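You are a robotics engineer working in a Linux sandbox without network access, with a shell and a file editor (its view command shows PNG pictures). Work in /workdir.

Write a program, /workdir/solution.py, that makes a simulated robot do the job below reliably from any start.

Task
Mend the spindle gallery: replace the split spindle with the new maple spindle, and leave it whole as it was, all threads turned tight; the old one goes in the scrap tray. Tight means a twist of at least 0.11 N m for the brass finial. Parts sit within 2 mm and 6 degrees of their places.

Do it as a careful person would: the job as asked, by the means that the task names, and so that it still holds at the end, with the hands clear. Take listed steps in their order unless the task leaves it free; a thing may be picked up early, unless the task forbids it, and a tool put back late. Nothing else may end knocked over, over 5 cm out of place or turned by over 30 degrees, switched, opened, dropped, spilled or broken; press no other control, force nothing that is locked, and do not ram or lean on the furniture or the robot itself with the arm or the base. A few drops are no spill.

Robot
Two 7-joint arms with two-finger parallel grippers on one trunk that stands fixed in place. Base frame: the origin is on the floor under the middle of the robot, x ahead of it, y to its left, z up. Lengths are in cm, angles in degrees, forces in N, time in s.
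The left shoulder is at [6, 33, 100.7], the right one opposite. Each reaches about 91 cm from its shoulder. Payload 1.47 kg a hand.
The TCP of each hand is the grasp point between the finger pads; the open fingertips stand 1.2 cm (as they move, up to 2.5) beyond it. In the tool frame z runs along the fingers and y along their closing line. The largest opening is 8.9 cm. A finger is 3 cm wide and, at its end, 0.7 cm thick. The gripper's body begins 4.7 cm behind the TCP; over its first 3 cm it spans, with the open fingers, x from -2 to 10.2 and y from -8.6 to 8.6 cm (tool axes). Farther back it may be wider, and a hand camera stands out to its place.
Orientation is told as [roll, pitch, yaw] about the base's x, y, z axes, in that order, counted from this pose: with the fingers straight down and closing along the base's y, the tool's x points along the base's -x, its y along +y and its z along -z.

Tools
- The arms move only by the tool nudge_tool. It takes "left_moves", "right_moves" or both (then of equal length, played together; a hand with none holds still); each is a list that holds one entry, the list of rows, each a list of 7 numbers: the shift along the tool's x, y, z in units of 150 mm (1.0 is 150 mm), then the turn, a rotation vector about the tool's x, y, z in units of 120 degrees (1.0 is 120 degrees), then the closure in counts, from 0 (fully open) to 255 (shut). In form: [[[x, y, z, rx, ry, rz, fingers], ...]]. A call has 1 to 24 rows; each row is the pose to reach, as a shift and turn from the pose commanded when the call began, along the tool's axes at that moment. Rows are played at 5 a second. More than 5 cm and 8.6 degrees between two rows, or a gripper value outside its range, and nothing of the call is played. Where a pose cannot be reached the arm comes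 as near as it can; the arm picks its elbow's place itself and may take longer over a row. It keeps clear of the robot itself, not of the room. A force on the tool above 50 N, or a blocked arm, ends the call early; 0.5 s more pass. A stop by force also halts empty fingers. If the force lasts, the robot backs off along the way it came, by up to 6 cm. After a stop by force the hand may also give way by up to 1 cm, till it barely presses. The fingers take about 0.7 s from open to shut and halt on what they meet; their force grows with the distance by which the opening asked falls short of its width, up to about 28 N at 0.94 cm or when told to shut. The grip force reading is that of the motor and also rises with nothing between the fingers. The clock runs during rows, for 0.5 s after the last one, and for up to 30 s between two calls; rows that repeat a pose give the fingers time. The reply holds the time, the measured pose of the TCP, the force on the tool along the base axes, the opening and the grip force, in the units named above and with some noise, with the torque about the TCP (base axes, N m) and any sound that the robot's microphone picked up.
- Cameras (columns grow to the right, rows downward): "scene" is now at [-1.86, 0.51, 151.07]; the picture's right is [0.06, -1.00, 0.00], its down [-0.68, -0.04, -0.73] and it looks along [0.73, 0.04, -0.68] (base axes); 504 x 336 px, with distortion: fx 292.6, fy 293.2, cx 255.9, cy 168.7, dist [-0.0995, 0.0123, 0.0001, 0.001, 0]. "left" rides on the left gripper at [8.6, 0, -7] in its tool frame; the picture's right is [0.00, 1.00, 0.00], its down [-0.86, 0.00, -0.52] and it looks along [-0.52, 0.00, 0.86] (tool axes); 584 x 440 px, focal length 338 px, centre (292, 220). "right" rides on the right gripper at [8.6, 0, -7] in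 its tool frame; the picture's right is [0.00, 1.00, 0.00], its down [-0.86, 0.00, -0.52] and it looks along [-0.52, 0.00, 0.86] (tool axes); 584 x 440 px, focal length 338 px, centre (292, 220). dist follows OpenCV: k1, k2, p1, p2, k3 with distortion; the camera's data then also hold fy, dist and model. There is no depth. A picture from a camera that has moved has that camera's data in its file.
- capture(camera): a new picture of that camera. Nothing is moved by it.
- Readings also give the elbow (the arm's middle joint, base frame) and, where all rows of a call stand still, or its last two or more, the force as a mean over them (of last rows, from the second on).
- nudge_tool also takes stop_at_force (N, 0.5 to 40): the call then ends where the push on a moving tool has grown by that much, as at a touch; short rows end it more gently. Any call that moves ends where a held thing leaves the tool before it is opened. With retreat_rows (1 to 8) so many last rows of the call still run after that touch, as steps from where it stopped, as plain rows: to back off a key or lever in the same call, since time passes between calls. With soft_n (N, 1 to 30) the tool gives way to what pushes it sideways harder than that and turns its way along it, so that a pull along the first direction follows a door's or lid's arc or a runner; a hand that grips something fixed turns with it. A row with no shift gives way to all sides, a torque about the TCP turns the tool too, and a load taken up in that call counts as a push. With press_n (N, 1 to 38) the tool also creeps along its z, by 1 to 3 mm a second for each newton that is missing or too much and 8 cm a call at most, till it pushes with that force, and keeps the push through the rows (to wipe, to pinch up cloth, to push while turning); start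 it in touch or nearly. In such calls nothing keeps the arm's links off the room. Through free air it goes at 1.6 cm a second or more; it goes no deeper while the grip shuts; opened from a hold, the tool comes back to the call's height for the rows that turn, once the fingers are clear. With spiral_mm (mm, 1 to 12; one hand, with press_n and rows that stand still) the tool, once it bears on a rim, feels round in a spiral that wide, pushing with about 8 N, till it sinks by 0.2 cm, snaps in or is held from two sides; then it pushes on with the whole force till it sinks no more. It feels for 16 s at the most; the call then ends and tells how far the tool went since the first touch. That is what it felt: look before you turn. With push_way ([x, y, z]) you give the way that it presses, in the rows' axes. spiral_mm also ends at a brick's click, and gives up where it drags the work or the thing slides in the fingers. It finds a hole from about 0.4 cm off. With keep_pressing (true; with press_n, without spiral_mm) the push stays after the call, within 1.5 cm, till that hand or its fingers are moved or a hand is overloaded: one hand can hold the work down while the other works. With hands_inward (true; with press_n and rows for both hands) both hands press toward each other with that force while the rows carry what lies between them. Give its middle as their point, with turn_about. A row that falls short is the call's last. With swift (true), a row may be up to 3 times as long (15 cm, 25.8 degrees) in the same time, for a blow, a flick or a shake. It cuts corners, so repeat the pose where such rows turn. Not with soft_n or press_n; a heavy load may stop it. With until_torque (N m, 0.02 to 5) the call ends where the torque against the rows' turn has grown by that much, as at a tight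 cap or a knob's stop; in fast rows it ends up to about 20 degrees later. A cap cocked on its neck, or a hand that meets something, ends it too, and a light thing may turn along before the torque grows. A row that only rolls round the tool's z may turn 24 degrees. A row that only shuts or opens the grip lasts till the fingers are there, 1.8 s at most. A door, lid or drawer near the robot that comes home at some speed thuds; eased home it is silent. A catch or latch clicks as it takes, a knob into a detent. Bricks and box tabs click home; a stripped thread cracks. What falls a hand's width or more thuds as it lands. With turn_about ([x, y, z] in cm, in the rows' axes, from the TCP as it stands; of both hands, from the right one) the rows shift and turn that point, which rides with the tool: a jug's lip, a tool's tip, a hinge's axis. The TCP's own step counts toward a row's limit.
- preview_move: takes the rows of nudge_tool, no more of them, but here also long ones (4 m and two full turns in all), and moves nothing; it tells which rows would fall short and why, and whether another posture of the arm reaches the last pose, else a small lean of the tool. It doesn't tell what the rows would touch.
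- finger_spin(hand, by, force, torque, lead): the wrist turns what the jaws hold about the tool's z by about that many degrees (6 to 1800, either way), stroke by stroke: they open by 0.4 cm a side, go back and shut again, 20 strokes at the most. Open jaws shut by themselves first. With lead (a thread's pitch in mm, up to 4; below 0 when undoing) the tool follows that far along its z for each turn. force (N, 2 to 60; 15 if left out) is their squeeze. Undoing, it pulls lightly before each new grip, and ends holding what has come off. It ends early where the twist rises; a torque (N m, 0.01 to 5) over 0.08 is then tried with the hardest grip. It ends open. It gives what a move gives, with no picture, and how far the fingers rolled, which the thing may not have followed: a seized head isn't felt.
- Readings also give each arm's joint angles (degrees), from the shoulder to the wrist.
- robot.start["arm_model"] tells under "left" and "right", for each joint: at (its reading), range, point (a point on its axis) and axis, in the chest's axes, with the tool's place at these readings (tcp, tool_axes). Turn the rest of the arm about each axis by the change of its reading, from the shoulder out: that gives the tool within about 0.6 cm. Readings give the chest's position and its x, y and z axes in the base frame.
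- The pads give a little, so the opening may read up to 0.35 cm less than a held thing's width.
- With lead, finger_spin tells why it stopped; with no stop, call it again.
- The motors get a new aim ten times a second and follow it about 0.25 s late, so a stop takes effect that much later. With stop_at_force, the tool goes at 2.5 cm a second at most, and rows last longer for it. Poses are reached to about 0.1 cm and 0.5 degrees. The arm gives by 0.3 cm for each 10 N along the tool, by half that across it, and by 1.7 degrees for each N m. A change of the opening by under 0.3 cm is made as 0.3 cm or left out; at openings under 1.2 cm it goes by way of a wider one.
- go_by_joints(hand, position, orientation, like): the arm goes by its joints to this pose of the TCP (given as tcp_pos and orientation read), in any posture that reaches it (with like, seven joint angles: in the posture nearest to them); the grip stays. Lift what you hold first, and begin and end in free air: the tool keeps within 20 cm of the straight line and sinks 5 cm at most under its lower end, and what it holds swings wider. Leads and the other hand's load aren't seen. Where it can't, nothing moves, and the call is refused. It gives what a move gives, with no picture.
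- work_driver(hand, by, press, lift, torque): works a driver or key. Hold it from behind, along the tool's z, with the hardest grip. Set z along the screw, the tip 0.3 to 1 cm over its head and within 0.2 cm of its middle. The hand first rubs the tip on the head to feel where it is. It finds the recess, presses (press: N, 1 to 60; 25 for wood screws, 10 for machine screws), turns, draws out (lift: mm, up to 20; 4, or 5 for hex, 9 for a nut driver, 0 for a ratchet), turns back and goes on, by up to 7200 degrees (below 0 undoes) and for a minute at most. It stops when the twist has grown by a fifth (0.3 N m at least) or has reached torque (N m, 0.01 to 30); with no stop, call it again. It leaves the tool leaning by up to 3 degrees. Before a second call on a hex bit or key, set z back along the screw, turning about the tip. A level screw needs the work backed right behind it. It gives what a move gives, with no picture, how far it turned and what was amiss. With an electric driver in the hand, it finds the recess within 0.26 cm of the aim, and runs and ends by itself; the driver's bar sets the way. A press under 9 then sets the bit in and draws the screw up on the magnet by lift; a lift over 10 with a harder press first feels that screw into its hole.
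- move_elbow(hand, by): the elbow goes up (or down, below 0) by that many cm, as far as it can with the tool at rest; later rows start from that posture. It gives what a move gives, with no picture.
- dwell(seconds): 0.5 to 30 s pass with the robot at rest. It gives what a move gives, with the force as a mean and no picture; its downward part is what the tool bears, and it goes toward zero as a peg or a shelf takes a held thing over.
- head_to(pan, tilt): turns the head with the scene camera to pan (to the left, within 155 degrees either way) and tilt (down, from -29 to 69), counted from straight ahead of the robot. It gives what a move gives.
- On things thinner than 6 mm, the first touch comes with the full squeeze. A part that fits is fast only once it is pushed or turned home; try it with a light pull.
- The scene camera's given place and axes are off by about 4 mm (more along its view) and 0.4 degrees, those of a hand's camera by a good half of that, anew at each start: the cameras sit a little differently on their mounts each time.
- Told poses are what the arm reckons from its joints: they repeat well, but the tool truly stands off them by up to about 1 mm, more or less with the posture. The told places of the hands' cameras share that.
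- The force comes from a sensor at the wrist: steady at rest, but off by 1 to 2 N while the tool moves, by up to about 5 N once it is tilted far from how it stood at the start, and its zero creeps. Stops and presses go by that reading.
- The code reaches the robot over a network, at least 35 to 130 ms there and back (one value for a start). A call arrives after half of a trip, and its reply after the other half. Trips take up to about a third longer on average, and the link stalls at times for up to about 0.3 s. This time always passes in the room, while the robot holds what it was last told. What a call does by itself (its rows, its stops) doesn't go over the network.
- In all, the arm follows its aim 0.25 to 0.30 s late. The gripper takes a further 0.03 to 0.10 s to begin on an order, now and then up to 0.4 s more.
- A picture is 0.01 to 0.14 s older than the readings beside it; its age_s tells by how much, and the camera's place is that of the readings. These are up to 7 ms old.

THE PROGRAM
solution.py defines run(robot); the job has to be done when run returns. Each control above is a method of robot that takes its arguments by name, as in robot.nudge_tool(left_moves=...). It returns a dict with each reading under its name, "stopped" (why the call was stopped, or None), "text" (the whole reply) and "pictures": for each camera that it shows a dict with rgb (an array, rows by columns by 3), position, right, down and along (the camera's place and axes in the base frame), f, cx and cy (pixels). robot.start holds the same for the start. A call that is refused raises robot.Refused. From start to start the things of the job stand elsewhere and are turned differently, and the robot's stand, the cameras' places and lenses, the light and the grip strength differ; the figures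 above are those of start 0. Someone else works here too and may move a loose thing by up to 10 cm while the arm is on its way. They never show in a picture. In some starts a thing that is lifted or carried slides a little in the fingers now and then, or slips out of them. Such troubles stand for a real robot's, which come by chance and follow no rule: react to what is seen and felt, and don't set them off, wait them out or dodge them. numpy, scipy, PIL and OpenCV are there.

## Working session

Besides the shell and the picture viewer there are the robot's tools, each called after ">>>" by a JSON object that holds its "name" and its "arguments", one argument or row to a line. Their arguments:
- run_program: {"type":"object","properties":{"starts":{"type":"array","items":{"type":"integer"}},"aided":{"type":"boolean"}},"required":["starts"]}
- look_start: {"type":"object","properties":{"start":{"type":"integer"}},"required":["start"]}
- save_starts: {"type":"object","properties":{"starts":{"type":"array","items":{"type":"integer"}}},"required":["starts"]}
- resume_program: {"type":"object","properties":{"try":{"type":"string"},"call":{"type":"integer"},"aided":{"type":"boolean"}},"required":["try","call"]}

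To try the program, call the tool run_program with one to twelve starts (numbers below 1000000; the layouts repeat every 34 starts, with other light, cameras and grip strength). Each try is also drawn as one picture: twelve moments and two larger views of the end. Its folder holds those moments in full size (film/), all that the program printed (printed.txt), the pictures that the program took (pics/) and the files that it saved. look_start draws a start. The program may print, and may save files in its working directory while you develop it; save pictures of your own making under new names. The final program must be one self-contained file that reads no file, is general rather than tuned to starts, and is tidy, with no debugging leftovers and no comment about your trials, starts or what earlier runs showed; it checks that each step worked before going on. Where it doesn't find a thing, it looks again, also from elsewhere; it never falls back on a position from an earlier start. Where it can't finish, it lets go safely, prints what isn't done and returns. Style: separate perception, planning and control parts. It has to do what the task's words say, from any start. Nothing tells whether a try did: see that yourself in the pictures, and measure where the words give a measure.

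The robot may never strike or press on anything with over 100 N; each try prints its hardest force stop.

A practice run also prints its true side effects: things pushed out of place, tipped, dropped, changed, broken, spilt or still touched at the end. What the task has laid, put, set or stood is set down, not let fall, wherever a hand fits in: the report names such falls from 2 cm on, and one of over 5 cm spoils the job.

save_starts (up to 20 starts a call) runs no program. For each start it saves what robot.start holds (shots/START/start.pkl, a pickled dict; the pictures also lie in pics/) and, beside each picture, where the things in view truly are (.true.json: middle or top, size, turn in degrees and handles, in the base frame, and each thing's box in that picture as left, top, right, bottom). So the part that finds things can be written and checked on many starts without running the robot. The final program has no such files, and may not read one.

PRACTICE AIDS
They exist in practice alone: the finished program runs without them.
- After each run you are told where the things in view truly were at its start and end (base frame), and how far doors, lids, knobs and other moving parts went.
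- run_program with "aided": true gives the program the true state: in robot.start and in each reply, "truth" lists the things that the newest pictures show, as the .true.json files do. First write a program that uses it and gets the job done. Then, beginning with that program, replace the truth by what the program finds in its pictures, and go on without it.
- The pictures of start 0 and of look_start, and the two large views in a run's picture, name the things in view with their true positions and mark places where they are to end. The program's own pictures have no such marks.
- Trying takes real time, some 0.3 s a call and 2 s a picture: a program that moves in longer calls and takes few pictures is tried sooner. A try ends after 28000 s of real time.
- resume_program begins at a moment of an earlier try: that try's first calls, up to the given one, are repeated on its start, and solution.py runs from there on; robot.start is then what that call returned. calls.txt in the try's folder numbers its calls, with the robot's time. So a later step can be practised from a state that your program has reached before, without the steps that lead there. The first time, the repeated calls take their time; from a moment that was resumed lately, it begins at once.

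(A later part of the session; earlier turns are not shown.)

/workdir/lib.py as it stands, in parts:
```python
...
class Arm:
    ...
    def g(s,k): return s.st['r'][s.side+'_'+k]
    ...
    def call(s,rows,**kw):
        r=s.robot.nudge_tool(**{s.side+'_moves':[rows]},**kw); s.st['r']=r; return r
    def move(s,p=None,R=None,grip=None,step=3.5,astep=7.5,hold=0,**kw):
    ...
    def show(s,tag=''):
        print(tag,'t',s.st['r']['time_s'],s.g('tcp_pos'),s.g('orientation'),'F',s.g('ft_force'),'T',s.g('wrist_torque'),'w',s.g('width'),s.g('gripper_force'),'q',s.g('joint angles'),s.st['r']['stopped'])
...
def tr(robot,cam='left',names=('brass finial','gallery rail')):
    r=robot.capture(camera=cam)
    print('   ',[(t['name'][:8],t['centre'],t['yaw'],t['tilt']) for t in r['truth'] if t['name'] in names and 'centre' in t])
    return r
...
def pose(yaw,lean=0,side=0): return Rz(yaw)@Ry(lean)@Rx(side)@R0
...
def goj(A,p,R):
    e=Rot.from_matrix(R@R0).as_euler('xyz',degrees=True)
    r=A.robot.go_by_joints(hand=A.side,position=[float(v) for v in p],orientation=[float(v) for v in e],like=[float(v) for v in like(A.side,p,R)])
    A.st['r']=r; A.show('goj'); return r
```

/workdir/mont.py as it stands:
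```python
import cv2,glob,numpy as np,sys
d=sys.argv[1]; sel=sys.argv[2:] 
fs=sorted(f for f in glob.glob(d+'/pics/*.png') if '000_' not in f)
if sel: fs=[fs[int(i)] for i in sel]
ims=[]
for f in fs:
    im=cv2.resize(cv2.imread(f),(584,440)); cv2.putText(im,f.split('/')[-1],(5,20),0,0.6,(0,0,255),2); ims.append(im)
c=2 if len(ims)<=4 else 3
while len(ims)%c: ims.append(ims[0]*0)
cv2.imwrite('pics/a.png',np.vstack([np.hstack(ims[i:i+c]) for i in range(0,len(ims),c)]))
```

View /workdir/runs/008_start2/film.png

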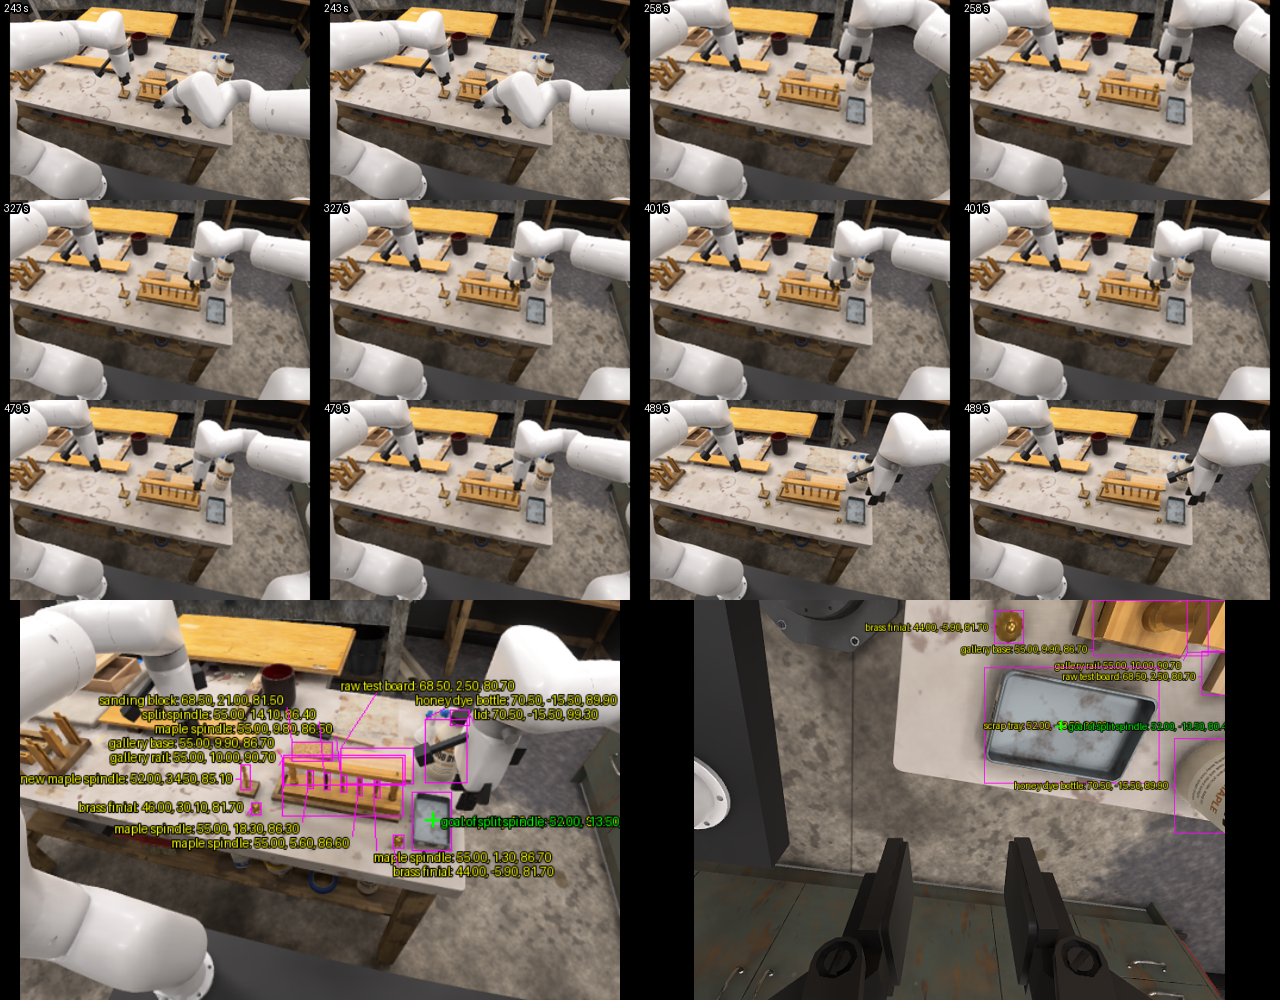

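```bash
cd /workdir; tail -32 runs/008_start2/calls.txt | tr '\n' ';'; python3 mont.py runs/008_start2 -6 -5 -4 -3
```

```text
31 242.7 s capture;32 242.8 s capture;33 244.2 s nudge_tool;34 246.4 s nudge_tool;35 246.4 s capture;36 248.1 s nudge_tool;37 248.1 s capture;38 249.1 s nudge_tool;39 249.2 s capture;40 251.0 s nudge_tool;41 252.7 s nudge_tool;42 257.5 s go_by_joints;43 258.9 s nudge_tool;44 259.0 s capture;45 260.0 s nudge_tool;46 260.8 s nudge_tool;47 327.2 s finger_spin;48 327.2 s capture;49 401.5 s finger_spin;50 401.5 s capture;51 478.7 s finger_spin;52 478.8 s capture;53 479.8 s nudge_tool;54 481.2 s nudge_tool;55 482.7 s nudge_tool;56 484.6 s nudge_tool;57 484.6 s capture;58 486.3 s nudge_tool;59 486.3 s capture;60 487.4 s nudge_tool;61 487.4 s capture;62 489.2 s nudge_tool;
```

View /workdir/pics/a.png

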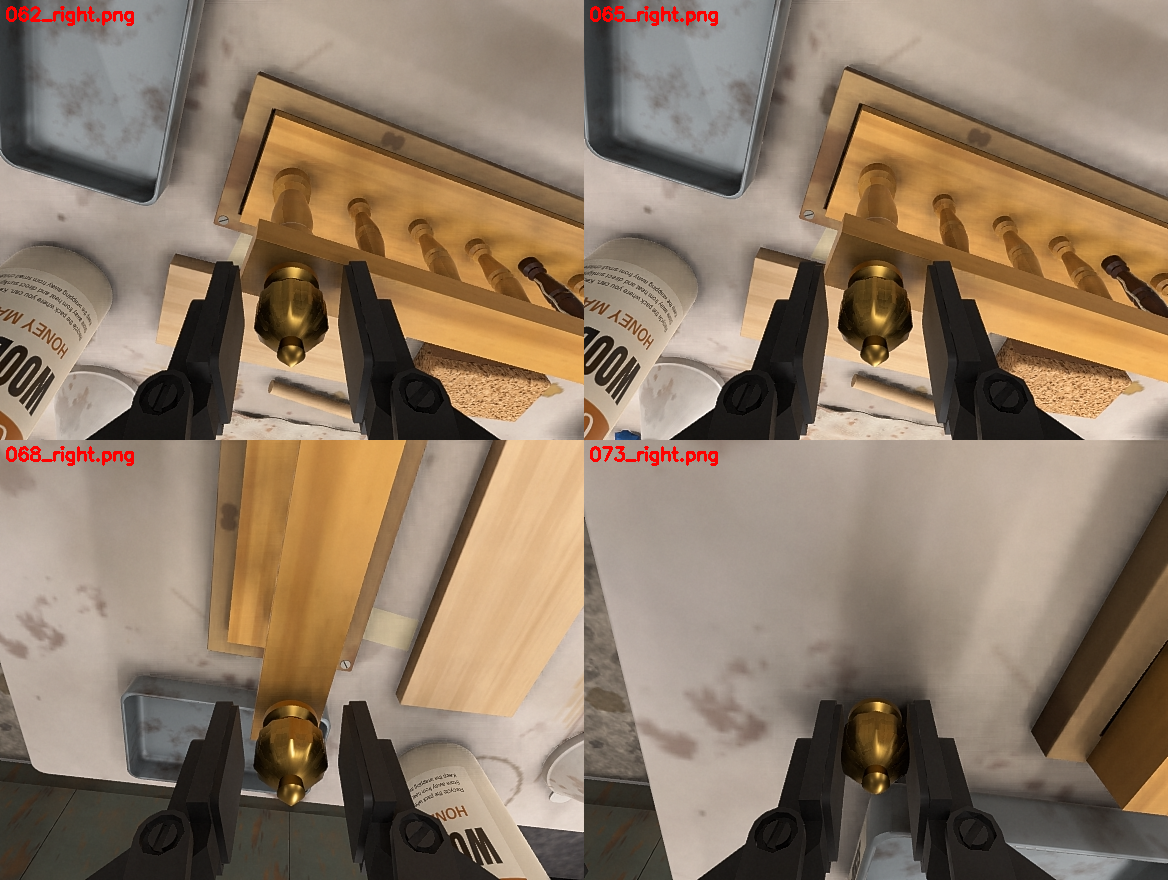

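```bash
cd /workdir; cat >> lib.py <<'E'
def path(A,poses,hold=0,**kw):
    p0,R0_=A.cmd if getattr(A,'cmd',None) is not None else (A.p,A.R)
    rows=[[float(v) for v in (*(R0_.T@(p-p0)/15),*(Rot.from_matrix(R0_.T@R).as_rotvec(degrees=True)/120),A.grip)] for p,R in poses]
    rows+=[rows[-1]]*hold
    r=A.call(rows,**kw)
    A.cmd=None if r['stopped'] else poses[-1]
    return r
def at(c,yaw,lean=0,d=1.2):
    R=pose(yaw,lean); return np.array(c)-R@[0,0,d],R
def mf(A): return A.st['r'].get(A.side+'_mean force')
E
cat > body.py <<'E'
def run(robot):
    st={'r':robot.start}
    L=Arm(robot,'left',st); Rr=Arm(robot,'right',st)
    G=np.array([54.9,11.1,0.])
    F=G+[0,-12.8,93.25]
    A=Rr
    A.grip=150
    A.move(*at(F,-60)); A.move(*at(F,-150)); A.move(*at(F,-150)); A.show()
    for k in range(8):
        A.grip=255; path(A,[at(F,-150)],hold=4); print('grip',mf(A),A.g('width'))
        path(A,[at(F+[0,0,0.025*i/12],-150+7.5*i) for i in range(1,13)],hold=3); A.show('turned'); print(mf(A)); F=F+[0,0,0.025]
        path(A,[at(F+[0,0,0.1*i],-60) for i in range(1,4)],hold=3); print('pull',mf(A)); tr(robot,'right')
        path(A,[at(F+[0,0,0.1*i],-60) for i in range(2,-1,-1)],hold=3); print('back',mf(A))
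        A.grip=150; path(A,[at(F,-60)],hold=3); print('open',mf(A)); tr(robot,'right')
        path(A,[at(F,-60-7.5*i) for i in range(1,13)])
E
cat lib.py body.py > solution.py
```

```text
(no output)
```

>>> {"name": "resume_program", "arguments": {
  "try": "runs/008_start2",
  "call": 50,
  "aided": true
}}

```text
start 2: the program ran to its end; ended at 520 s after 67 calls; force stops 0; side effects: none; picture: runs/009_start2/film.png
truly, at the start (base frame, cm): maple spindle middle [55.0, 19.5, 86.1], turned -90.0 degrees; new maple spindle middle [52.0, 34.5, 85.1], turned -90.0 degrees; maple spindle middle [55.0, 11.0, 86.1], turned -90.0 degrees; maple spindle middle [55.0, 6.7, 86.1], turned -90.0 degrees; maple spindle middle [55.0, 2.5, 86.1], turned -90.0 degrees; gallery rail middle [55.0, 11.0, 90.3], turned -90.0 degrees; brass finial middle [55.0, 23.8, 92.7], turned -90.0 degrees; brass finial middle [55.0, -1.8, 92.7], turned -90.0 degrees; split spindle middle [55.0, 15.2, 86.1], turned -90.0 degrees; scrap tray top [52.0, -13.5, 80.4], turned -90.0 degrees; gallery base middle [55.0, 11.0, 86.3], turned -90.0 degrees; lid middle [70.5, -15.5, 99.3], turned -110.0 degrees; scrap tray middle [52.0, -13.5, 81.2], turned -90.0 degrees
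truly, at the end (base frame, cm): maple spindle middle [54.9, 19.5, 86.1], turned -90.0 degrees; new maple spindle middle [52.0, 34.5, 85.1], turned -90.0 degrees; maple spindle middle [54.9, 11.0, 86.1], turned -90.0 degrees; maple spindle middle [54.9, 6.8, 86.1], turned -90.0 degrees; maple spindle middle [54.9, 2.6, 86.1], turned -90.0 degrees; gallery rail middle [54.9, 11.1, 90.3], turned -90.0 degrees; brass finial middle [46.0, 30.1, 81.7], turned -142.0 degrees; brass finial middle [55.0, -1.7, 93.3], turned -71.0 degrees; split spindle middle [54.9, 15.3, 86.1], turned -90.0 degrees; scrap tray top [52.0, -13.5, 80.4], turned -90.0 degrees; gallery base middle [54.9, 11.1, 86.2], turned -90.0 degrees; scrap tray middle [52.0, -13.5, 81.2], turned -90.0 degrees; raw test board middle [68.5, 2.5, 80.7], turned -88.0 degrees; lid middle [70.5, -15.5, 99.3], turned -110.0 degrees; honey dye bottle middle [70.5, -15.5, 89.9], turned -110.0 degrees; sanding block middle [68.5, 21.0, 81.5], turned -82.0 degrees
', [46.0, 30.1, 81.7], -142.0, 0), ('brass fi', [55.0, -1.7, 93.6], -68.0, 0)]
back [0.1, 0.21, -0.48]
open [0.13, 0.21, 0.08]
    [('gallery ', [54.9, 11.1, 90.3], -90.0, 0), ('brass fi', [46.0, 30.1, 81.7], -142.0, 0), ('brass fi', [54.9, -1.7, 93.3], -68.0, 0)]
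grip [0.22, 0.2, 0.06] 2.24
turned t 469.4 [54.96, -1.68, 94.57] [0.1, -0.1, -59.8] F [0.4, 0.0, -0.1] T [0.0, 0.04, -0.01] w 2.24 25.5 q [11.8, 24.2, 25.6, 91.1, -11.2, 67.2, -80.4] None
[0.23, 0.39, -0.11]
pull [0.35, 0.36, -0.96]
    [('gallery ', [54.9, 11.1, 90.3], -90.0, 0), ('brass fi', [46.0, 30.1, 81.7], -142.0, 0), ('brass fi', [55.0, -1.8, 93.6], 22.0, 0)]
back [0.25, 0.17, -0.46]
open [0.25, 0.11, 0.0]
    [('gallery ', [54.9, 11.1, 90.3], -90.0, 0), ('brass fi', [46.0, 30.1, 81.7], -142.0, 0), ('brass fi', [55.0, -1.8, 93.3], 22.0, 0)]
grip [0.12, 0.18, -0.22] 2.24
turned t 483.4 [54.96, -1.7, 94.59] [0.0, -0.1, -59.7] F [0.0, 0.5, 0.2] T [-0.03, 0.0, 0.0] w 2.24 26.2 q [11.8, 24.3, 25.6, 90.9, -11.2, 67.3, -80.6] None
[0.04, 0.58, 0.15]
pull [0.13, 0.36, -1.02]
    [('gallery ', [54.9, 11.1, 90.3], -90.0, 0), ('brass fi', [46.0, 30.1, 81.7], -142.0, 0), ('brass fi', [55.0, -1.7, 93.6], 112.0, 0)]
back [0.23, 0.33, -0.64]
open [0.28, 0.34, -0.25]
    [('gallery ', [54.9, 11.1, 90.3], -90.0, 0), ('brass fi', [46.0, 30.1, 81.7], -142.0, 0), ('brass fi', [55.0, -1.7, 93.3], 112.0, 0)]
grip [0.38, 0.46, 0.07] 2.24
turned t 497.2 [54.96, -1.71, 94.6] [-0.1, -0.1, -59.9] F [-0.2, 0.2, 0.1] T [0.03, -0.02, -0.01] w 2.24 26.2 q [11.8, 24.3, 25.6, 90.8, -11.2, 67.5, -80.4] None
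[-0.06, 0.33, 0.15]
pull [0.12, 0.44, -0.63]
    [('gallery ', [54.9, 11.1, 90.3], -90.0, 0), ('brass fi', [46.0, 30.1, 81.7], -142.0, 0), ('brass fi', [55.0, -1.8, 93.6], -159.0, 0)]
back [0.24, 0.47, -0.49]
open [0.24, 0.35, -0.08]
    [('gallery ', [54.9, 11.1, 90.3], -90.0, 0), ('brass fi', [46.0, 30.1, 81.7], -142.0, 0), ('brass fi', [55.0, -1.8, 93.3], -159.0, 0)]
grip [0.12, 0.38, 0.03] 2.24
turned t 511.2 [54.97, -1.69, 94.64] [0.1, 0.0, -60.0] F [0.3, 0.5, 0.2] T [-0.05, 0.02, -0.01] w 2.24 26.5 q [11.7, 24.2, 25.6, 90.9, -11.1, 67.3, -80.4] None
[-0.01, 0.34, 0.17]
pull [0.18, 0.13, -0.61]
    [('gallery ', [54.9, 11.1, 90.3], -90.0, 0), ('brass fi', [46.0, 30.1, 81.7], -142.0, 0), ('brass fi', [55.0, -1.7, 93.7], -70.0, 0)]
back [0.4, 0.34, -0.58]
open [0.42, 0.33, -0.07]
    [('gallery ', [54.9, 11.1, 90.3], -90.0, 0), ('brass fi', [46.0, 30.1, 81.7], -142.0, 0), ('brass fi', [55.0, -1.7, 93.3], -71.0, 0)]
```

```bash
cd /workdir; cat runs/009_start2/printed.txt | sed "s/('brass fi', \[46.0[^)]*)//; s/ q .*//"
```

```text
 t 408.4 [54.88, -1.68, 94.52] [-0.1, 0.1, -150.3] F [0.2, 0.2, -0.1] T [-0.01, 0.0, -0.01] w 3.77 0.1
grip [0.0, 0.03, 2.14] 2.28
turned t 413.6 [54.88, -1.66, 94.54] [-0.1, 0.1, -59.8] F [-1.9, -0.8, 3.2] T [0.01, 0.03, -0.02] w 2.28 26.3
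[-1.81, -0.69, 3.29]
pull [0.18, 0.64, -3.17]
    [('gallery ', [54.9, 11.1, 90.3], -90.0, 0), , ('brass fi', [54.9, -1.7, 93.4], 23.0, 0)]
back [-0.35, -0.26, 1.58]
open [0.28, 0.27, 0.26]
    [('gallery ', [54.9, 11.0, 90.3], -90.0, 0), , ('brass fi', [55.0, -1.8, 93.3], 23.0, 0)]
grip [0.45, -0.14, -0.22] 2.24
turned t 427.4 [54.93, -1.67, 94.49] [-0.1, -0.1, -59.7] F [-0.1, 0.4, 0.2] T [-0.02, -0.01, -0.02] w 2.24 25.5
[0.02, 0.38, 0.1]
pull [0.26, 0.63, -3.36]
    [('gallery ', [54.9, 11.0, 90.4], -90.0, 0), , ('brass fi', [54.9, -1.7, 93.5], 113.0, 0)]
back [0.32, -0.58, -1.1]
open [0.29, 0.36, -0.15]
    [('gallery ', [54.9, 11.1, 90.3], -90.0, 0), , ('brass fi', [55.0, -1.8, 93.3], 113.0, 0)]
grip [0.44, -0.64, 0.3] 2.24
turned t 441.5 [54.98, -1.72, 94.51] [0.0, -0.2, -59.8] F [0.1, 0.5, 0.0] T [-0.04, -0.02, 0.01] w 2.24 26.2
[0.33, 0.6, 0.05]
pull [0.16, 0.45, -3.58]
    [('gallery ', [54.9, 11.0, 90.4], -90.0, 0), , ('brass fi', [54.9, -1.8, 93.5], -157.0, 0)]
back [0.37, -0.57, -1.19]
open [0.13, 0.2, -0.11]
    [('gallery ', [54.9, 11.1, 90.3], -90.0, 0), , ('brass fi', [55.0, -1.7, 93.3], -158.0, 0)]
grip [0.39, 0.32, -0.16] 2.24
turned t 455.5 [54.94, -1.68, 94.54] [-0.1, 0.0, -59.9] F [0.3, 0.3, 0.1] T [-0.06, 0.01, -0.01] w 2.24 25.9
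[0.22, 0.34, 0.1]
pull [0.36, 0.2, -0.73]
    [('gallery ', [54.9, 11.1, 90.3], -90.0, 0), , ('brass fi', [55.0, -1.7, 93.6], -68.0, 0)]
back [0.1, 0.21, -0.48]
open [0.13, 0.21, 0.08]
    [('gallery ', [54.9, 11.1, 90.3], -90.0, 0), , ('brass fi', [54.9, -1.7, 93.3], -68.0, 0)]
grip [0.22, 0.2, 0.06] 2.24
turned t 469.4 [54.96, -1.68, 94.57] [0.1, -0.1, -59.8] F [0.4, 0.0, -0.1] T [0.0, 0.04, -0.01] w 2.24 25.5
[0.23, 0.39, -0.11]
pull [0.35, 0.36, -0.96]
    [('gallery ', [54.9, 11.1, 90.3], -90.0, 0), , ('brass fi', [55.0, -1.8, 93.6], 22.0, 0)]
back [0.25, 0.17, -0.46]
open [0.25, 0.11, 0.0]
    [('gallery ', [54.9, 11.1, 90.3], -90.0, 0), , ('brass fi', [55.0, -1.8, 93.3], 22.0, 0)]
grip [0.12, 0.18, -0.22] 2.24
turned t 483.4 [54.96, -1.7, 94.59] [0.0, -0.1, -59.7] F [0.0, 0.5, 0.2] T [-0.03, 0.0, 0.0] w 2.24 26.2
[0.04, 0.58, 0.15]
pull [0.13, 0.36, -1.02]
    [('gallery ', [54.9, 11.1, 90.3], -90.0, 0), , ('brass fi', [55.0, -1.7, 93.6], 112.0, 0)]
back [0.23, 0.33, -0.64]
open [0.28, 0.34, -0.25]
    [('gallery ', [54.9, 11.1, 90.3], -90.0, 0), , ('brass fi', [55.0, -1.7, 93.3], 112.0, 0)]
grip [0.38, 0.46, 0.07] 2.24
turned t 497.2 [54.96, -1.71, 94.6] [-0.1, -0.1, -59.9] F [-0.2, 0.2, 0.1] T [0.03, -0.02, -0.01] w 2.24 26.2
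[-0.06, 0.33, 0.15]
pull [0.12, 0.44, -0.63]
    [('gallery ', [54.9, 11.1, 90.3], -90.0, 0), , ('brass fi', [55.0, -1.8, 93.6], -159.0, 0)]
back [0.24, 0.47, -0.49]
open [0.24, 0.35, -0.08]
    [('gallery ', [54.9, 11.1, 90.3], -90.0, 0), , ('brass fi', [55.0, -1.8, 93.3], -159.0, 0)]
grip [0.12, 0.38, 0.03] 2.24
turned t 511.2 [54.97, -1.69, 94.64] [0.1, 0.0, -60.0] F [0.3, 0.5, 0.2] T [-0.05, 0.02, -0.01] w 2.24 26.5
[-0.01, 0.34, 0.17]
pull [0.18, 0.13, -0.61]
    [('gallery ', [54.9, 11.1, 90.3], -90.0, 0), , ('brass fi', [55.0, -1.7, 93.7], -70.0, 0)]
back [0.4, 0.34, -0.58]
open [0.42, 0.33, -0.07]
    [('gallery ', [54.9, 11.1, 90.3], -90.0, 0), , ('brass fi', [55.0, -1.7, 93.3], -71.0, 0)]
```

```bash
cd /workdir; tail -1 runs/009_start2/calls.txt; cat >> lib.py <<'E'
def go(A,c,yaw,lean=0,d=1.2,**kw):
    A.cmd=None
    p,R=at(c,yaw,lean,d)
    r=A.move(p,R,**kw)
    if not r['stopped']: r=A.move(p,R)
    return r
def sp(robot,cam='left'):
    r=robot.capture(camera=cam)
    print('   ',[(t['name'][:5],t['centre'],t['yaw'],t['tilt']) for t in r['truth'] if ('spindle' in t['name'] or 'gallery' in t['name']) and 'centre' in t])
    return r
def rest(A):
    r=A.robot.dwell(seconds=0.6); A.st['r']=r; return r[A.side+'_mean force']
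E
cat > body.py <<'E'
def run(robot):
    st={'r':robot.start}
    L=Arm(robot,'left',st); Rr=Arm(robot,'right',st)
    G=np.array([54.9,11.05,0.])
    F=G+[0,-12.8,93.3]
    A=Rr
    A.grip=150; go(A,F,-150)
    A.move(grip=255,hold=4)
    go(A,F+[0,0,0.4],-150); print(rest(A))
    go(A,F+[0,0,3],-150); print(rest(A))
    go(A,G+[-10,-17,96],-150); go(A,G+[-10,-17,83],-150)
    go(A,G+[-10,-17,81],-150,step=0.2,stop_at_force=2); A.show(); print(rest(A))
    A.move(grip=150,hold=3); go(A,G+[-10,-17,100],-150)
    go(A,G+[-14,-12,100],-80);
    A.move(G+[-14,-14,96],pose(0+30,-35),grip=0); A.show()
    A=L
    A.move(G+[-9,15,108],grip=110); goj(A,G+[-3,3,108],pose(270))
    go(A,G+[0,0,97],270); sp(robot)
    go(A,G+[0,0,91.0],270); sp(robot); print(rest(A))
    A.move(grip=255,hold=4); A.show(); print(rest(A)); sp(robot); sp(robot,'right')
    for dz in (0.2,0.5,1,1.5,2.5,4):
        go(A,G+[0,0,91.0+dz],270); print(dz,rest(A),A.g('wrist_torque'))
    sp(robot); sp(robot,'right')
    go(A,G+[-10,0,95],270); sp(robot); sp(robot,'right')
E
cat lib.py body.py > solution.py
```

```text
117 519.6 s nudge_tool
```

>>> {"name": "resume_program", "arguments": {
  "try": "runs/009_start2",
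  "call": 117,
  "aided": true
}}

```text
start 2: the program ran to its end; ended at 578 s after 58 calls; force stops 0; side effects: rail top is still touched; picture: runs/010_start2/film.png
truly, at the start (base frame, cm): maple spindle middle [55.0, 19.5, 86.1], turned -90.0 degrees; new maple spindle middle [52.0, 34.5, 85.1], turned -90.0 degrees; maple spindle middle [55.0, 11.0, 86.1], turned -90.0 degrees; maple spindle middle [55.0, 6.7, 86.1], turned -90.0 degrees; maple spindle middle [55.0, 2.5, 86.1], turned -90.0 degrees; gallery rail middle [55.0, 11.0, 90.3], turned -90.0 degrees; brass finial middle [55.0, 23.8, 92.7], turned -90.0 degrees; brass finial middle [55.0, -1.8, 92.7], turned -90.0 degrees; split spindle middle [55.0, 15.2, 86.1], turned -90.0 degrees; scrap tray top [52.0, -13.5, 80.4], turned -90.0 degrees; gallery base middle [55.0, 11.0, 86.3], turned -90.0 degrees; lid middle [70.5, -15.5, 99.3], turned -110.0 degrees; scrap tray middle [52.0, -13.5, 81.2], turned -90.0 degrees
truly, at the end (base frame, cm): maple spindle middle [54.9, 19.5, 86.1], turned -90.0 degrees; new maple spindle middle [52.0, 34.5, 85.1], turned -90.0 degrees; maple spindle middle [54.9, 11.0, 86.1], turned -90.0 degrees; maple spindle middle [54.9, 6.8, 86.1], turned -90.0 degrees; maple spindle middle [54.9, 2.6, 86.1], turned -90.0 degrees; gallery rail middle [44.9, 11.0, 94.3], turned -90.0 degrees; brass finial middle [46.0, 30.1, 81.7], turned -142.0 degrees; brass finial middle [44.9, -5.9, 81.7], turned -76.0 degrees; split spindle middle [54.9, 15.3, 86.1], turned -90.0 degrees; scrap tray top [52.0, -13.6, 80.4], turned -90.0 degrees; gallery base middle [54.9, 11.1, 86.3], turned -90.0 degrees; scrap tray middle [52.0, -13.6, 81.2],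 turned -90.0 degrees; raw test board middle [68.5, 2.5, 80.7], turned -88.0 degrees; sanding block middle [68.5, 21.0, 81.5], turned -82.0 degrees; lid middle [70.5, -15.5, 99.3], turned -110.0 degrees; honey dye bottle middle [70.5, -15.5, 89.9], turned -110.0 degrees
-90.0, 0), ('galle', [55.0, 11.1, 86.3], -90.0, 0)]
[-0.1, 0.07, -0.45]
 t 557.7 [54.91, 11.07, 92.18] [0.0, -0.1, -89.9] F [0.5, 0.1, -0.4] T [0.0, -0.04, 0.07] w 2.6 25.4 q [23.9, 14.9, 0.3, 105.8, 0.0, 59.3, 114.3] None
[-0.03, 0.0, 0.37]
    [('maple', [54.9, 19.5, 86.1], -90.0, 0), ('new m', [52.0, 34.5, 85.1], -90.0, 0), ('maple', [55.0, 11.0, 86.1], -90.0, 0), ('maple', [55.0, 6.8, 86.1], -89.0, 0), ('maple', [55.0, 2.6, 86.1], -89.0, 0), ('galle', [54.9, 11.1, 90.3], -90.0, 0), ('split', [55.0, 15.3, 86.1], -90.0, 0), ('galle', [55.0, 11.1, 86.2], -90.0, 0)]
    [('maple', [54.9, 19.5, 86.1], -90.0, 0), ('new m', [52.0, 34.5, 85.1], -90.0, 0), ('maple', [55.0, 11.0, 86.1], -90.0, 0), ('maple', [55.0, 6.8, 86.1], -89.0, 0), ('maple', [55.0, 2.6, 86.1], -89.0, 0), ('galle', [54.9, 11.1, 90.3], -90.0, 0), ('split', [55.0, 15.3, 86.1], -90.0, 0), ('galle', [55.0, 11.1, 86.3], -90.0, 0)]
0.2 [-0.02, -0.04, -0.71] [-0.01, -0.03, -0.01]
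0.5 [-0.24, 0.02, -1.39] [0.02, -0.07, -0.01]
1 [0.39, -0.01, -1.28] [0.04, -0.05, 0.07]
1.5 [0.01, -0.09, -1.16] [0.01, -0.03, -0.02]
2.5 [-0.22, -0.1, -1.05] [-0.01, -0.05, -0.01]
4 [-0.18, -0.02, -1.4] [0.01, -0.03, 0.0]
    [('maple', [54.9, 19.5, 86.1], -90.0, 0), ('new m', [52.0, 34.5, 85.1], -90.0, 0), ('maple', [54.9, 11.0, 86.1], -90.0, 0), ('maple', [54.9, 6.8, 86.1], -90.0, 0), ('maple', [54.9, 2.6, 86.1], -90.0, 0), ('galle', [55.0, 11.1, 94.3], -90.0, 0), ('split', [54.9, 15.3, 86.1], -90.0, 0), ('galle', [54.9, 11.1, 86.3], -90.0, 0)]
    [('maple', [54.9, 19.5, 86.1], -90.0, 0), ('new m', [52.0, 34.5, 85.1], -90.0, 0), ('maple', [54.9, 11.0, 86.1], -90.0, 0), ('maple', [54.9, 6.8, 86.1], -90.0, 0), ('maple', [54.9, 2.6, 86.1], -90.0, 0), ('galle', [55.0, 11.1, 94.3], -90.0, 0), ('split', [54.9, 15.3, 86.1], -90.0, 0), ('galle', [54.9, 11.1, 86.3], -90.0, 0)]
    [('maple', [54.9, 19.5, 86.1], -90.0, 0), ('new m', [52.0, 34.5, 85.1], -90.0, 0), ('maple', [54.9, 11.0, 86.1], -90.0, 0), ('maple', [54.9, 6.8, 86.1], -90.0, 0), ('maple', [54.9, 2.6, 86.1], -90.0, 0), ('galle', [44.9, 11.0, 94.3], -90.0, 0), ('split', [54.9, 15.3, 86.1], -90.0, 0), ('galle', [54.9, 11.1, 86.3], -90.0, 0)]
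    [('maple', [54.9, 19.5, 86.1], -90.0, 0), ('new m', [52.0, 34.5, 85.1], -90.0, 0), ('maple', [54.9, 11.0, 86.1], -90.0, 0), ('maple', [54.9, 6.8, 86.1], -90.0, 0), ('maple', [54.9, 2.6, 86.1], -90.0, 0), ('galle', [44.9, 11.0, 94.3], -90.0, 0), ('split', [54.9, 15.3, 86.1], -90.0, 0), ('galle', [54.9, 11.1, 86.3], -90.0, 0)]
```

```bash
cd /workdir; cat runs/010_start2/printed.txt | sed "s/ q .*//"; python3 mont.py runs/010_start2 -7 -5 -4 -3 -2 -1
```

```text
[0.18, 0.21, -0.52]
[0.26, 0.07, -0.56]
 t 534.2 [44.89, -5.95, 84.15] [0.0, -0.2, -149.6] F [-0.8, 0.1, 0.1] T [0.01, -0.16, 0.02] w 2.2 26.0
[-0.73, 0.29, -0.17]
 t 546.9 [40.85, -2.95, 96.02] [-0.2, -35.0, 30.0] F [0.5, 0.9, 0.4] T [-0.12, 0.08, -0.08] w 8.88 0.1
goj t 550.2 [51.92, 14.01, 107.97] [0.2, -0.1, -90.2] F [-0.2, -0.1, -0.6] T [0.02, -0.05, -0.02] w 5.0 0.1
    [('maple', [55.0, 19.5, 86.1], -90.0, 0), ('new m', [52.0, 34.5, 85.1], -90.0, 0), ('maple', [55.0, 11.0, 86.1], -90.0, 0), ('maple', [55.0, 6.8, 86.1], -89.0, 0), ('maple', [55.1, 2.6, 86.1], -89.0, 0), ('galle', [55.1, 11.1, 90.3], -90.0, 0), ('split', [55.0, 15.3, 86.1], -90.0, 0), ('galle', [55.0, 11.1, 86.3], -90.0, 0)]
    [('maple', [55.0, 19.5, 86.1], -90.0, 0), ('new m', [52.0, 34.5, 85.1], -90.0, 0), ('maple', [55.0, 11.0, 86.1], -90.0, 0), ('maple', [55.0, 6.8, 86.1], -89.0, 0), ('maple', [55.1, 2.6, 86.1], -89.0, 0), ('galle', [55.1, 11.1, 90.3], -90.0, 0), ('split', [55.0, 15.3, 86.1], -90.0, 0), ('galle', [55.0, 11.1, 86.3], -90.0, 0)]
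[-0.1, 0.07, -0.45]
 t 557.7 [54.91, 11.07, 92.18] [0.0, -0.1, -89.9] F [0.5, 0.1, -0.4] T [0.0, -0.04, 0.07] w 2.6 25.4
[-0.03, 0.0, 0.37]
    [('maple', [54.9, 19.5, 86.1], -90.0, 0), ('new m', [52.0, 34.5, 85.1], -90.0, 0), ('maple', [55.0, 11.0, 86.1], -90.0, 0), ('maple', [55.0, 6.8, 86.1], -89.0, 0), ('maple', [55.0, 2.6, 86.1], -89.0, 0), ('galle', [54.9, 11.1, 90.3], -90.0, 0), ('split', [55.0, 15.3, 86.1], -90.0, 0), ('galle', [55.0, 11.1, 86.2], -90.0, 0)]
    [('maple', [54.9, 19.5, 86.1], -90.0, 0), ('new m', [52.0, 34.5, 85.1], -90.0, 0), ('maple', [55.0, 11.0, 86.1], -90.0, 0), ('maple', [55.0, 6.8, 86.1], -89.0, 0), ('maple', [55.0, 2.6, 86.1], -89.0, 0), ('galle', [54.9, 11.1, 90.3], -90.0, 0), ('split', [55.0, 15.3, 86.1], -90.0, 0), ('galle', [55.0, 11.1, 86.3], -90.0, 0)]
0.2 [-0.02, -0.04, -0.71] [-0.01, -0.03, -0.01]
0.5 [-0.24, 0.02, -1.39] [0.02, -0.07, -0.01]
1 [0.39, -0.01, -1.28] [0.04, -0.05, 0.07]
1.5 [0.01, -0.09, -1.16] [0.01, -0.03, -0.02]
2.5 [-0.22, -0.1, -1.05] [-0.01, -0.05, -0.01]
4 [-0.18, -0.02, -1.4] [0.01, -0.03, 0.0]
    [('maple', [54.9, 19.5, 86.1], -90.0, 0), ('new m', [52.0, 34.5, 85.1], -90.0, 0), ('maple', [54.9, 11.0, 86.1], -90.0, 0), ('maple', [54.9, 6.8, 86.1], -90.0, 0), ('maple', [54.9, 2.6, 86.1], -90.0, 0), ('galle', [55.0, 11.1, 94.3], -90.0, 0), ('split', [54.9, 15.3, 86.1], -90.0, 0), ('galle', [54.9, 11.1, 86.3], -90.0, 0)]
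    [('maple', [54.9, 19.5, 86.1], -90.0, 0), ('new m', [52.0, 34.5, 85.1], -90.0, 0), ('maple', [54.9, 11.0, 86.1], -90.0, 0), ('maple', [54.9, 6.8, 86.1], -90.0, 0), ('maple', [54.9, 2.6, 86.1], -90.0, 0), ('galle', [55.0, 11.1, 94.3], -90.0, 0), ('split', [54.9, 15.3, 86.1], -90.0, 0), ('galle', [54.9, 11.1, 86.3], -90.0, 0)]
    [('maple', [54.9, 19.5, 86.1], -90.0, 0), ('new m', [52.0, 34.5, 85.1], -90.0, 0), ('maple', [54.9, 11.0, 86.1], -90.0, 0), ('maple', [54.9, 6.8, 86.1], -90.0, 0), ('maple', [54.9, 2.6, 86.1], -90.0, 0), ('galle', [44.9, 11.0, 94.3], -90.0, 0), ('split', [54.9, 15.3, 86.1], -90.0, 0), ('galle', [54.9, 11.1, 86.3], -90.0, 0)]
    [('maple', [54.9, 19.5, 86.1], -90.0, 0), ('new m', [52.0, 34.5, 85.1], -90.0, 0), ('maple', [54.9, 11.0, 86.1], -90.0, 0), ('maple', [54.9, 6.8, 86.1], -90.0, 0), ('maple', [54.9, 2.6, 86.1], -90.0, 0), ('galle', [44.9, 11.0, 94.3], -90.0, 0), ('split', [54.9, 15.3, 86.1], -90.0, 0), ('galle', [54.9, 11.1, 86.3], -90.0, 0)]
```

View /workdir/pics/a.png

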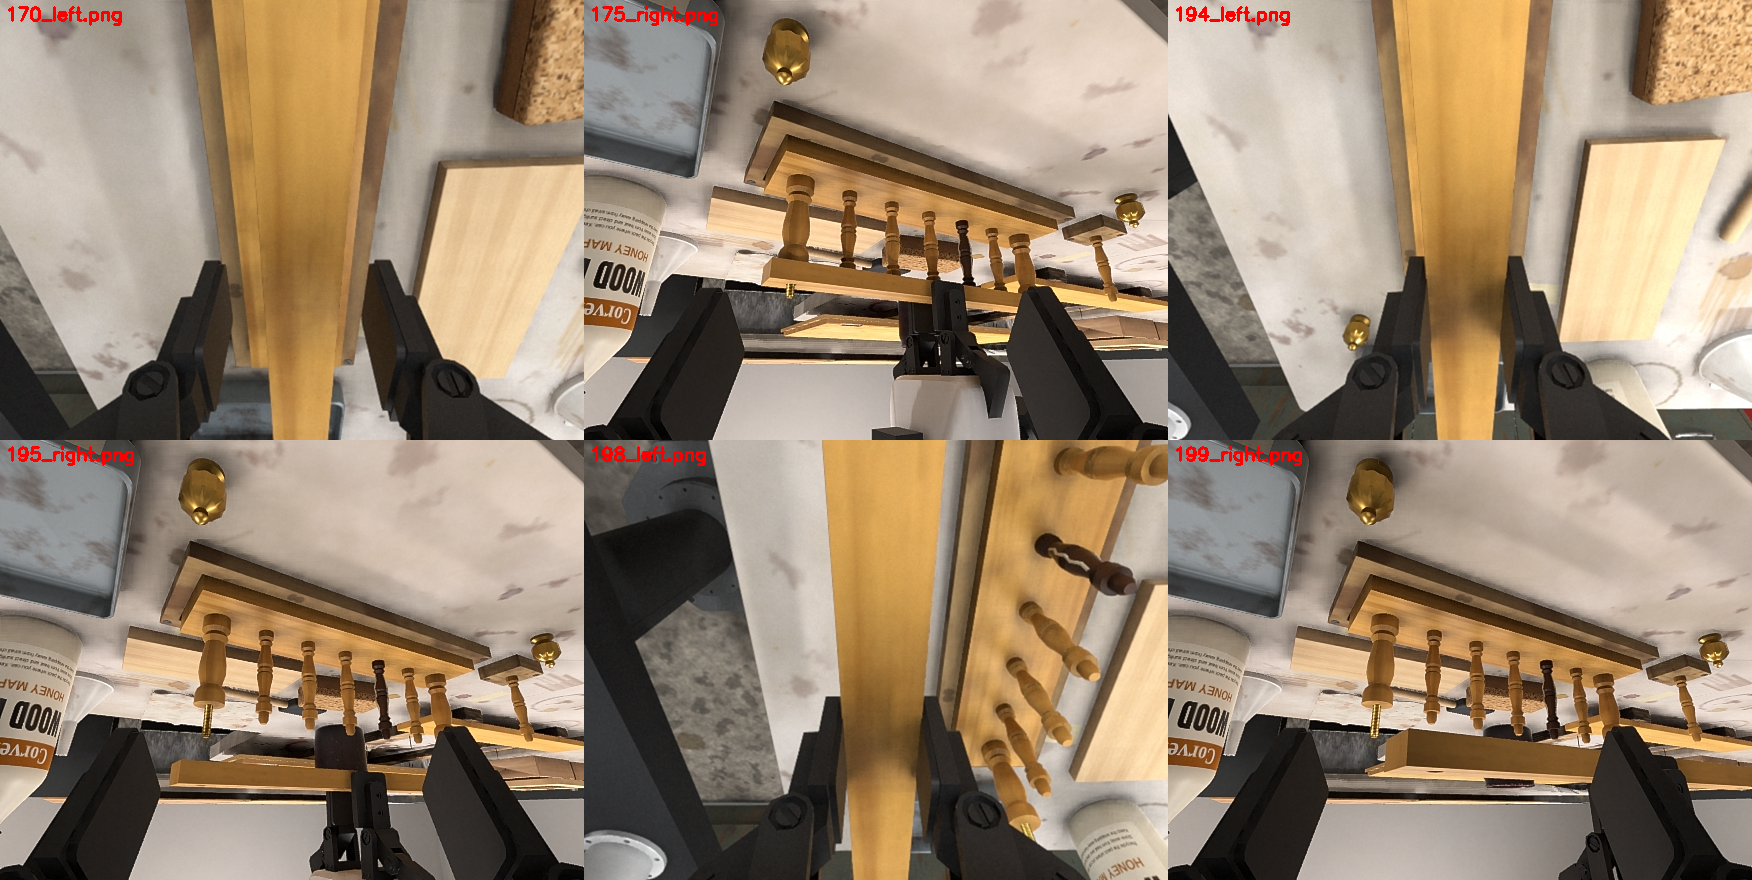

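```bash
cd /workdir; tail -1 runs/010_start2/calls.txt; cat > body.py <<'E'
def run(robot):
    st={'r':robot.start}
    L=Arm(robot,'left',st); Rr=Arm(robot,'right',st)
    G=np.array([54.9,11.07,0.])
    A=L; A.grip=255
    for dx,dy,da in [(0,0,0),(0.1,0,0),(0,0.1,0),(0,0,0.5),(0.2,0,0),(0,-0.2,0),(0,0,1.0),(0.3,0,0),(0,0.3,0),(0,0,0)]:
        go(A,G+[dx,dy,94.0],270+da); f0=np.array(rest(A))
        p,R=at(G+[dx,dy,90.7],270+da)
        r=A.move(p,R,step=0.15,stop_at_force=5)
        f=np.array(rest(A))-f0
        r=robot.capture(camera='right'); T={t['name']:(t.get('centre'),t.get('tilt')) for t in r['truth']}
        print((dx,dy,da),'z',A.p[2]-1.2,'F',f.round(1),A.g('wrist_torque'),T['gallery rail'],T['gallery base'],[t['tilt'] for t in r['truth'] if 'spindle' in t['name']])
        A.move(A.p+[0,0,94.0+1.2-A.p[2]],step=0.5)
    sp(robot,'right')
E
cat lib.py body.py > solution.py
```

```text
175 578.2 s capture
```

>>> {"name": "resume_program", "arguments": {
  "try": "runs/010_start2",
  "call": 175,
  "aided": true
}}

```text
start 2: the program ran to its end; ended at 680 s after 71 calls; force stops 0; side effects: rail top is still touched; picture: runs/011_start2/film.png
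truly, at the start (base frame, cm): maple spindle middle [55.0, 19.5, 86.1], turned -90.0 degrees; new maple spindle middle [52.0, 34.5, 85.1], turned -90.0 degrees; maple spindle middle [55.0, 11.0, 86.1], turned -90.0 degrees; maple spindle middle [55.0, 6.7, 86.1], turned -90.0 degrees; maple spindle middle [55.0, 2.5, 86.1], turned -90.0 degrees; gallery rail middle [55.0, 11.0, 90.3], turned -90.0 degrees; brass finial middle [55.0, 23.8, 92.7], turned -90.0 degrees; brass finial middle [55.0, -1.8, 92.7], turned -90.0 degrees; split spindle middle [55.0, 15.2, 86.1], turned -90.0 degrees; scrap tray top [52.0, -13.5, 80.4], turned -90.0 degrees; gallery base middle [55.0, 11.0, 86.3], turned -90.0 degrees; lid middle [70.5, -15.5, 99.3], turned -110.0 degrees; scrap tray middle [52.0, -13.5, 81.2], turned -90.0 degrees
truly, at the end (base frame, cm): maple spindle middle [54.9, 19.5, 86.1], turned -90.0 degrees; new maple spindle middle [52.0, 34.5, 85.1], turned -90.0 degrees; maple spindle middle [54.9, 11.0, 86.1], turned -90.0 degrees; maple spindle middle [55.0, 6.8, 86.1], turned -89.0 degrees; maple spindle middle [55.0, 2.6, 86.1], turned -90.0 degrees; gallery rail middle [54.9, 11.0, 93.6], turned -90.0 degrees; brass finial middle [46.0, 30.1, 81.7], turned -142.0 degrees; brass finial middle [44.9, -6.0, 81.7], turned -76.0 degrees; split spindle middle [54.9, 15.3, 86.1], turned -90.0 degrees; scrap tray top [52.0, -13.6, 80.4], turned -90.0 degrees; gallery base middle [55.0, 11.1, 86.3], turned -90.0 degrees; scrap tray middle [52.0, -13.6, 81.2], turned -90.0 degrees; raw test board middle [68.5, 2.5, 80.7], turned -88.0 degrees; sanding block middle [68.5, 21.0, 81.5], turned -82.0 degrees; foam brush middle [78.0, 14.2, 80.7], turned 82.0 degrees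; lid middle [70.5, -15.5, 99.3], turned -110.0 degrees
(0, 0, 0) z 90.94 F [-1.3  0.5  4.1] [0.04, -0.02, -0.01] ([54.9, 11.0, 90.3], 0) ([54.9, 11.0, 86.2], 0) [0, 0, 0, 0, 0, 0]
(0.1, 0, 0) z 90.94 F [-1.4  0.6  4. ] [-0.27, 0.0, -0.16] ([55.0, 11.0, 90.3], 0) ([54.9, 11.0, 86.2], 0) [0, 0, 0, 0, 0, 0]
(0, 0.1, 0) z 90.95 F [-0.6 -0.   3.9] [0.03, 0.0, -0.01] ([54.9, 11.1, 90.3], 0) ([54.9, 11.1, 86.2], 0) [0, 0, 0, 0, 0, 0]
(0, 0, 0.5) z 92.44 F [ 0.1  0.3 -0.2] [0.02, -0.02, -0.03] ([54.9, 11.0, 91.9], 4) ([54.9, 11.1, 86.3], 0) [0, 0, 0, 0, 0, 0]
(0.2, 0, 0) z 90.82 F [0.5 0.7 3.1] [-0.15, 0.03, -0.02] ([55.1, 11.0, 90.3], 0) ([55.0, 11.1, 86.2], 0) [0, 0, 0, 0, 0, 0]
(0, -0.2, 0) z 93.14 F [-0.1 -0.2  1.4] [-0.18, -0.02, -0.07] ([54.9, 10.8, 92.6], 1) ([55.0, 11.1, 86.2], 0) [0, 0, 0, 0, 0, 0]
(0, 0, 1.0) z 90.81 F [-0.7  0.9  4. ] [0.05, 0.03, -0.3] ([55.0, 11.0, 90.3], 1) ([55.0, 11.1, 86.2], 0) [0, 0, 0, 0, 0, 0]
(0.3, 0, 0) z 91.92999999999999 F [ 0.2 -0.2  1.4] [0.18, -0.02, -0.08] ([55.2, 11.0, 91.5], 5) ([55.0, 11.1, 86.3], 0) [0, 0, 0, 0, 1, 0]
(0, 0.3, 0) z 93.00999999999999 F [-0.6  0.4 -0. ] [-0.17, -0.04, -0.03] ([54.9, 11.4, 92.6], 0) ([55.0, 11.1, 86.2], 0) [0, 0, 0, 0, 0, 0]
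(0, 0, 0) z 90.71 F [-0.2  0.4  0.6] [-0.15, -0.08, 0.0] ([54.9, 11.0, 90.3], 0) ([55.0, 11.1, 86.2], 0) [0, 0, 0, 0, 0, 0]
    [('maple', [54.9, 19.5, 86.1], -90.0, 0), ('new m', [52.0, 34.5, 85.1], -90.0, 0), ('maple', [54.9, 11.0, 86.1], -90.0, 0), ('maple', [55.0, 6.8, 86.1], -89.0, 0), ('maple', [55.0, 2.6, 86.1], -90.0, 0), ('galle', [54.9, 11.0, 93.6], -90.0, 0), ('split', [54.9, 15.3, 86.1], -90.0, 0), ('galle', [55.0, 11.1, 86.3], -90.0, 0)]
```

```bash
cd /workdir; cat >> lib.py <<'E'
def one(robot,cam,name):
    r=robot.capture(camera=cam)
    return [(t['centre'],t['yaw'],t['tilt']) for t in r['truth'] if t['name']==name and 'centre' in t]
E
cat > body.py <<'E'
def run(robot):
    st={'r':robot.start}
    L=Arm(robot,'left',st); Rr=Arm(robot,'right',st)
    G=np.array([54.9,11.07,0.])
    Rr.grip=0; Rr.move(G+[-16,-22,100])
    A=L; A.grip=255
    go(A,G+[-11.5,0,95],270); go(A,G+[-11.5,0,82.0],270); f0=np.array(rest(A))
    A.move(*at(G+[-11.5,0,81],270),step=0.1,stop_at_force=4); A.show(); print(np.array(rest(A))-f0)
    A.move(grip=140,hold=3); print(one(robot,'left','gallery rail'))
    go(A,G+[-11.5,0,97],270); print(one(robot,'left','gallery rail'))
    S=G+[0,4.25,0]
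    go(A,S+[0,0,97],270); sp(robot)
    go(A,S+[0,0,87.5],270); sp(robot); print(rest(A))
    A.move(grip=255,hold=4); A.show(); print(rest(A)); sp(robot); sp(robot,'right')
    for dz in (0.2,0.5,1,1.5):
        go(A,S+[0,0,87.5+dz],270); print(dz,rest(A),A.g('wrist_torque'))
    sp(robot); sp(robot,'right')
    for dx,dy in [(0,0),(0.1,0),(0,0.1),(-0.2,0),(0,-0.2),(0.3,0),(0,0.3),(0,0)]:
        go(A,S+[dx,dy,89.0],270); f0=np.array(rest(A))
        r=A.move(*at(S+[dx,dy,87.2],270),step=0.1,stop_at_force=4)
        f=np.array(rest(A))-f0
        print((dx,dy),'z',A.p[2]-1.2,'F',f.round(1),A.g('wrist_torque'),one(robot,'left','split spindle'))
        A.move(A.p+[0,0,89+1.2-A.p[2]],step=0.5)
    go(A,S+[0,0,97],270); sp(robot)
    go(A,S+[-4,0,97],270); sp(robot)
E
cat lib.py body.py > solution.py
```

```text
(no output)
```

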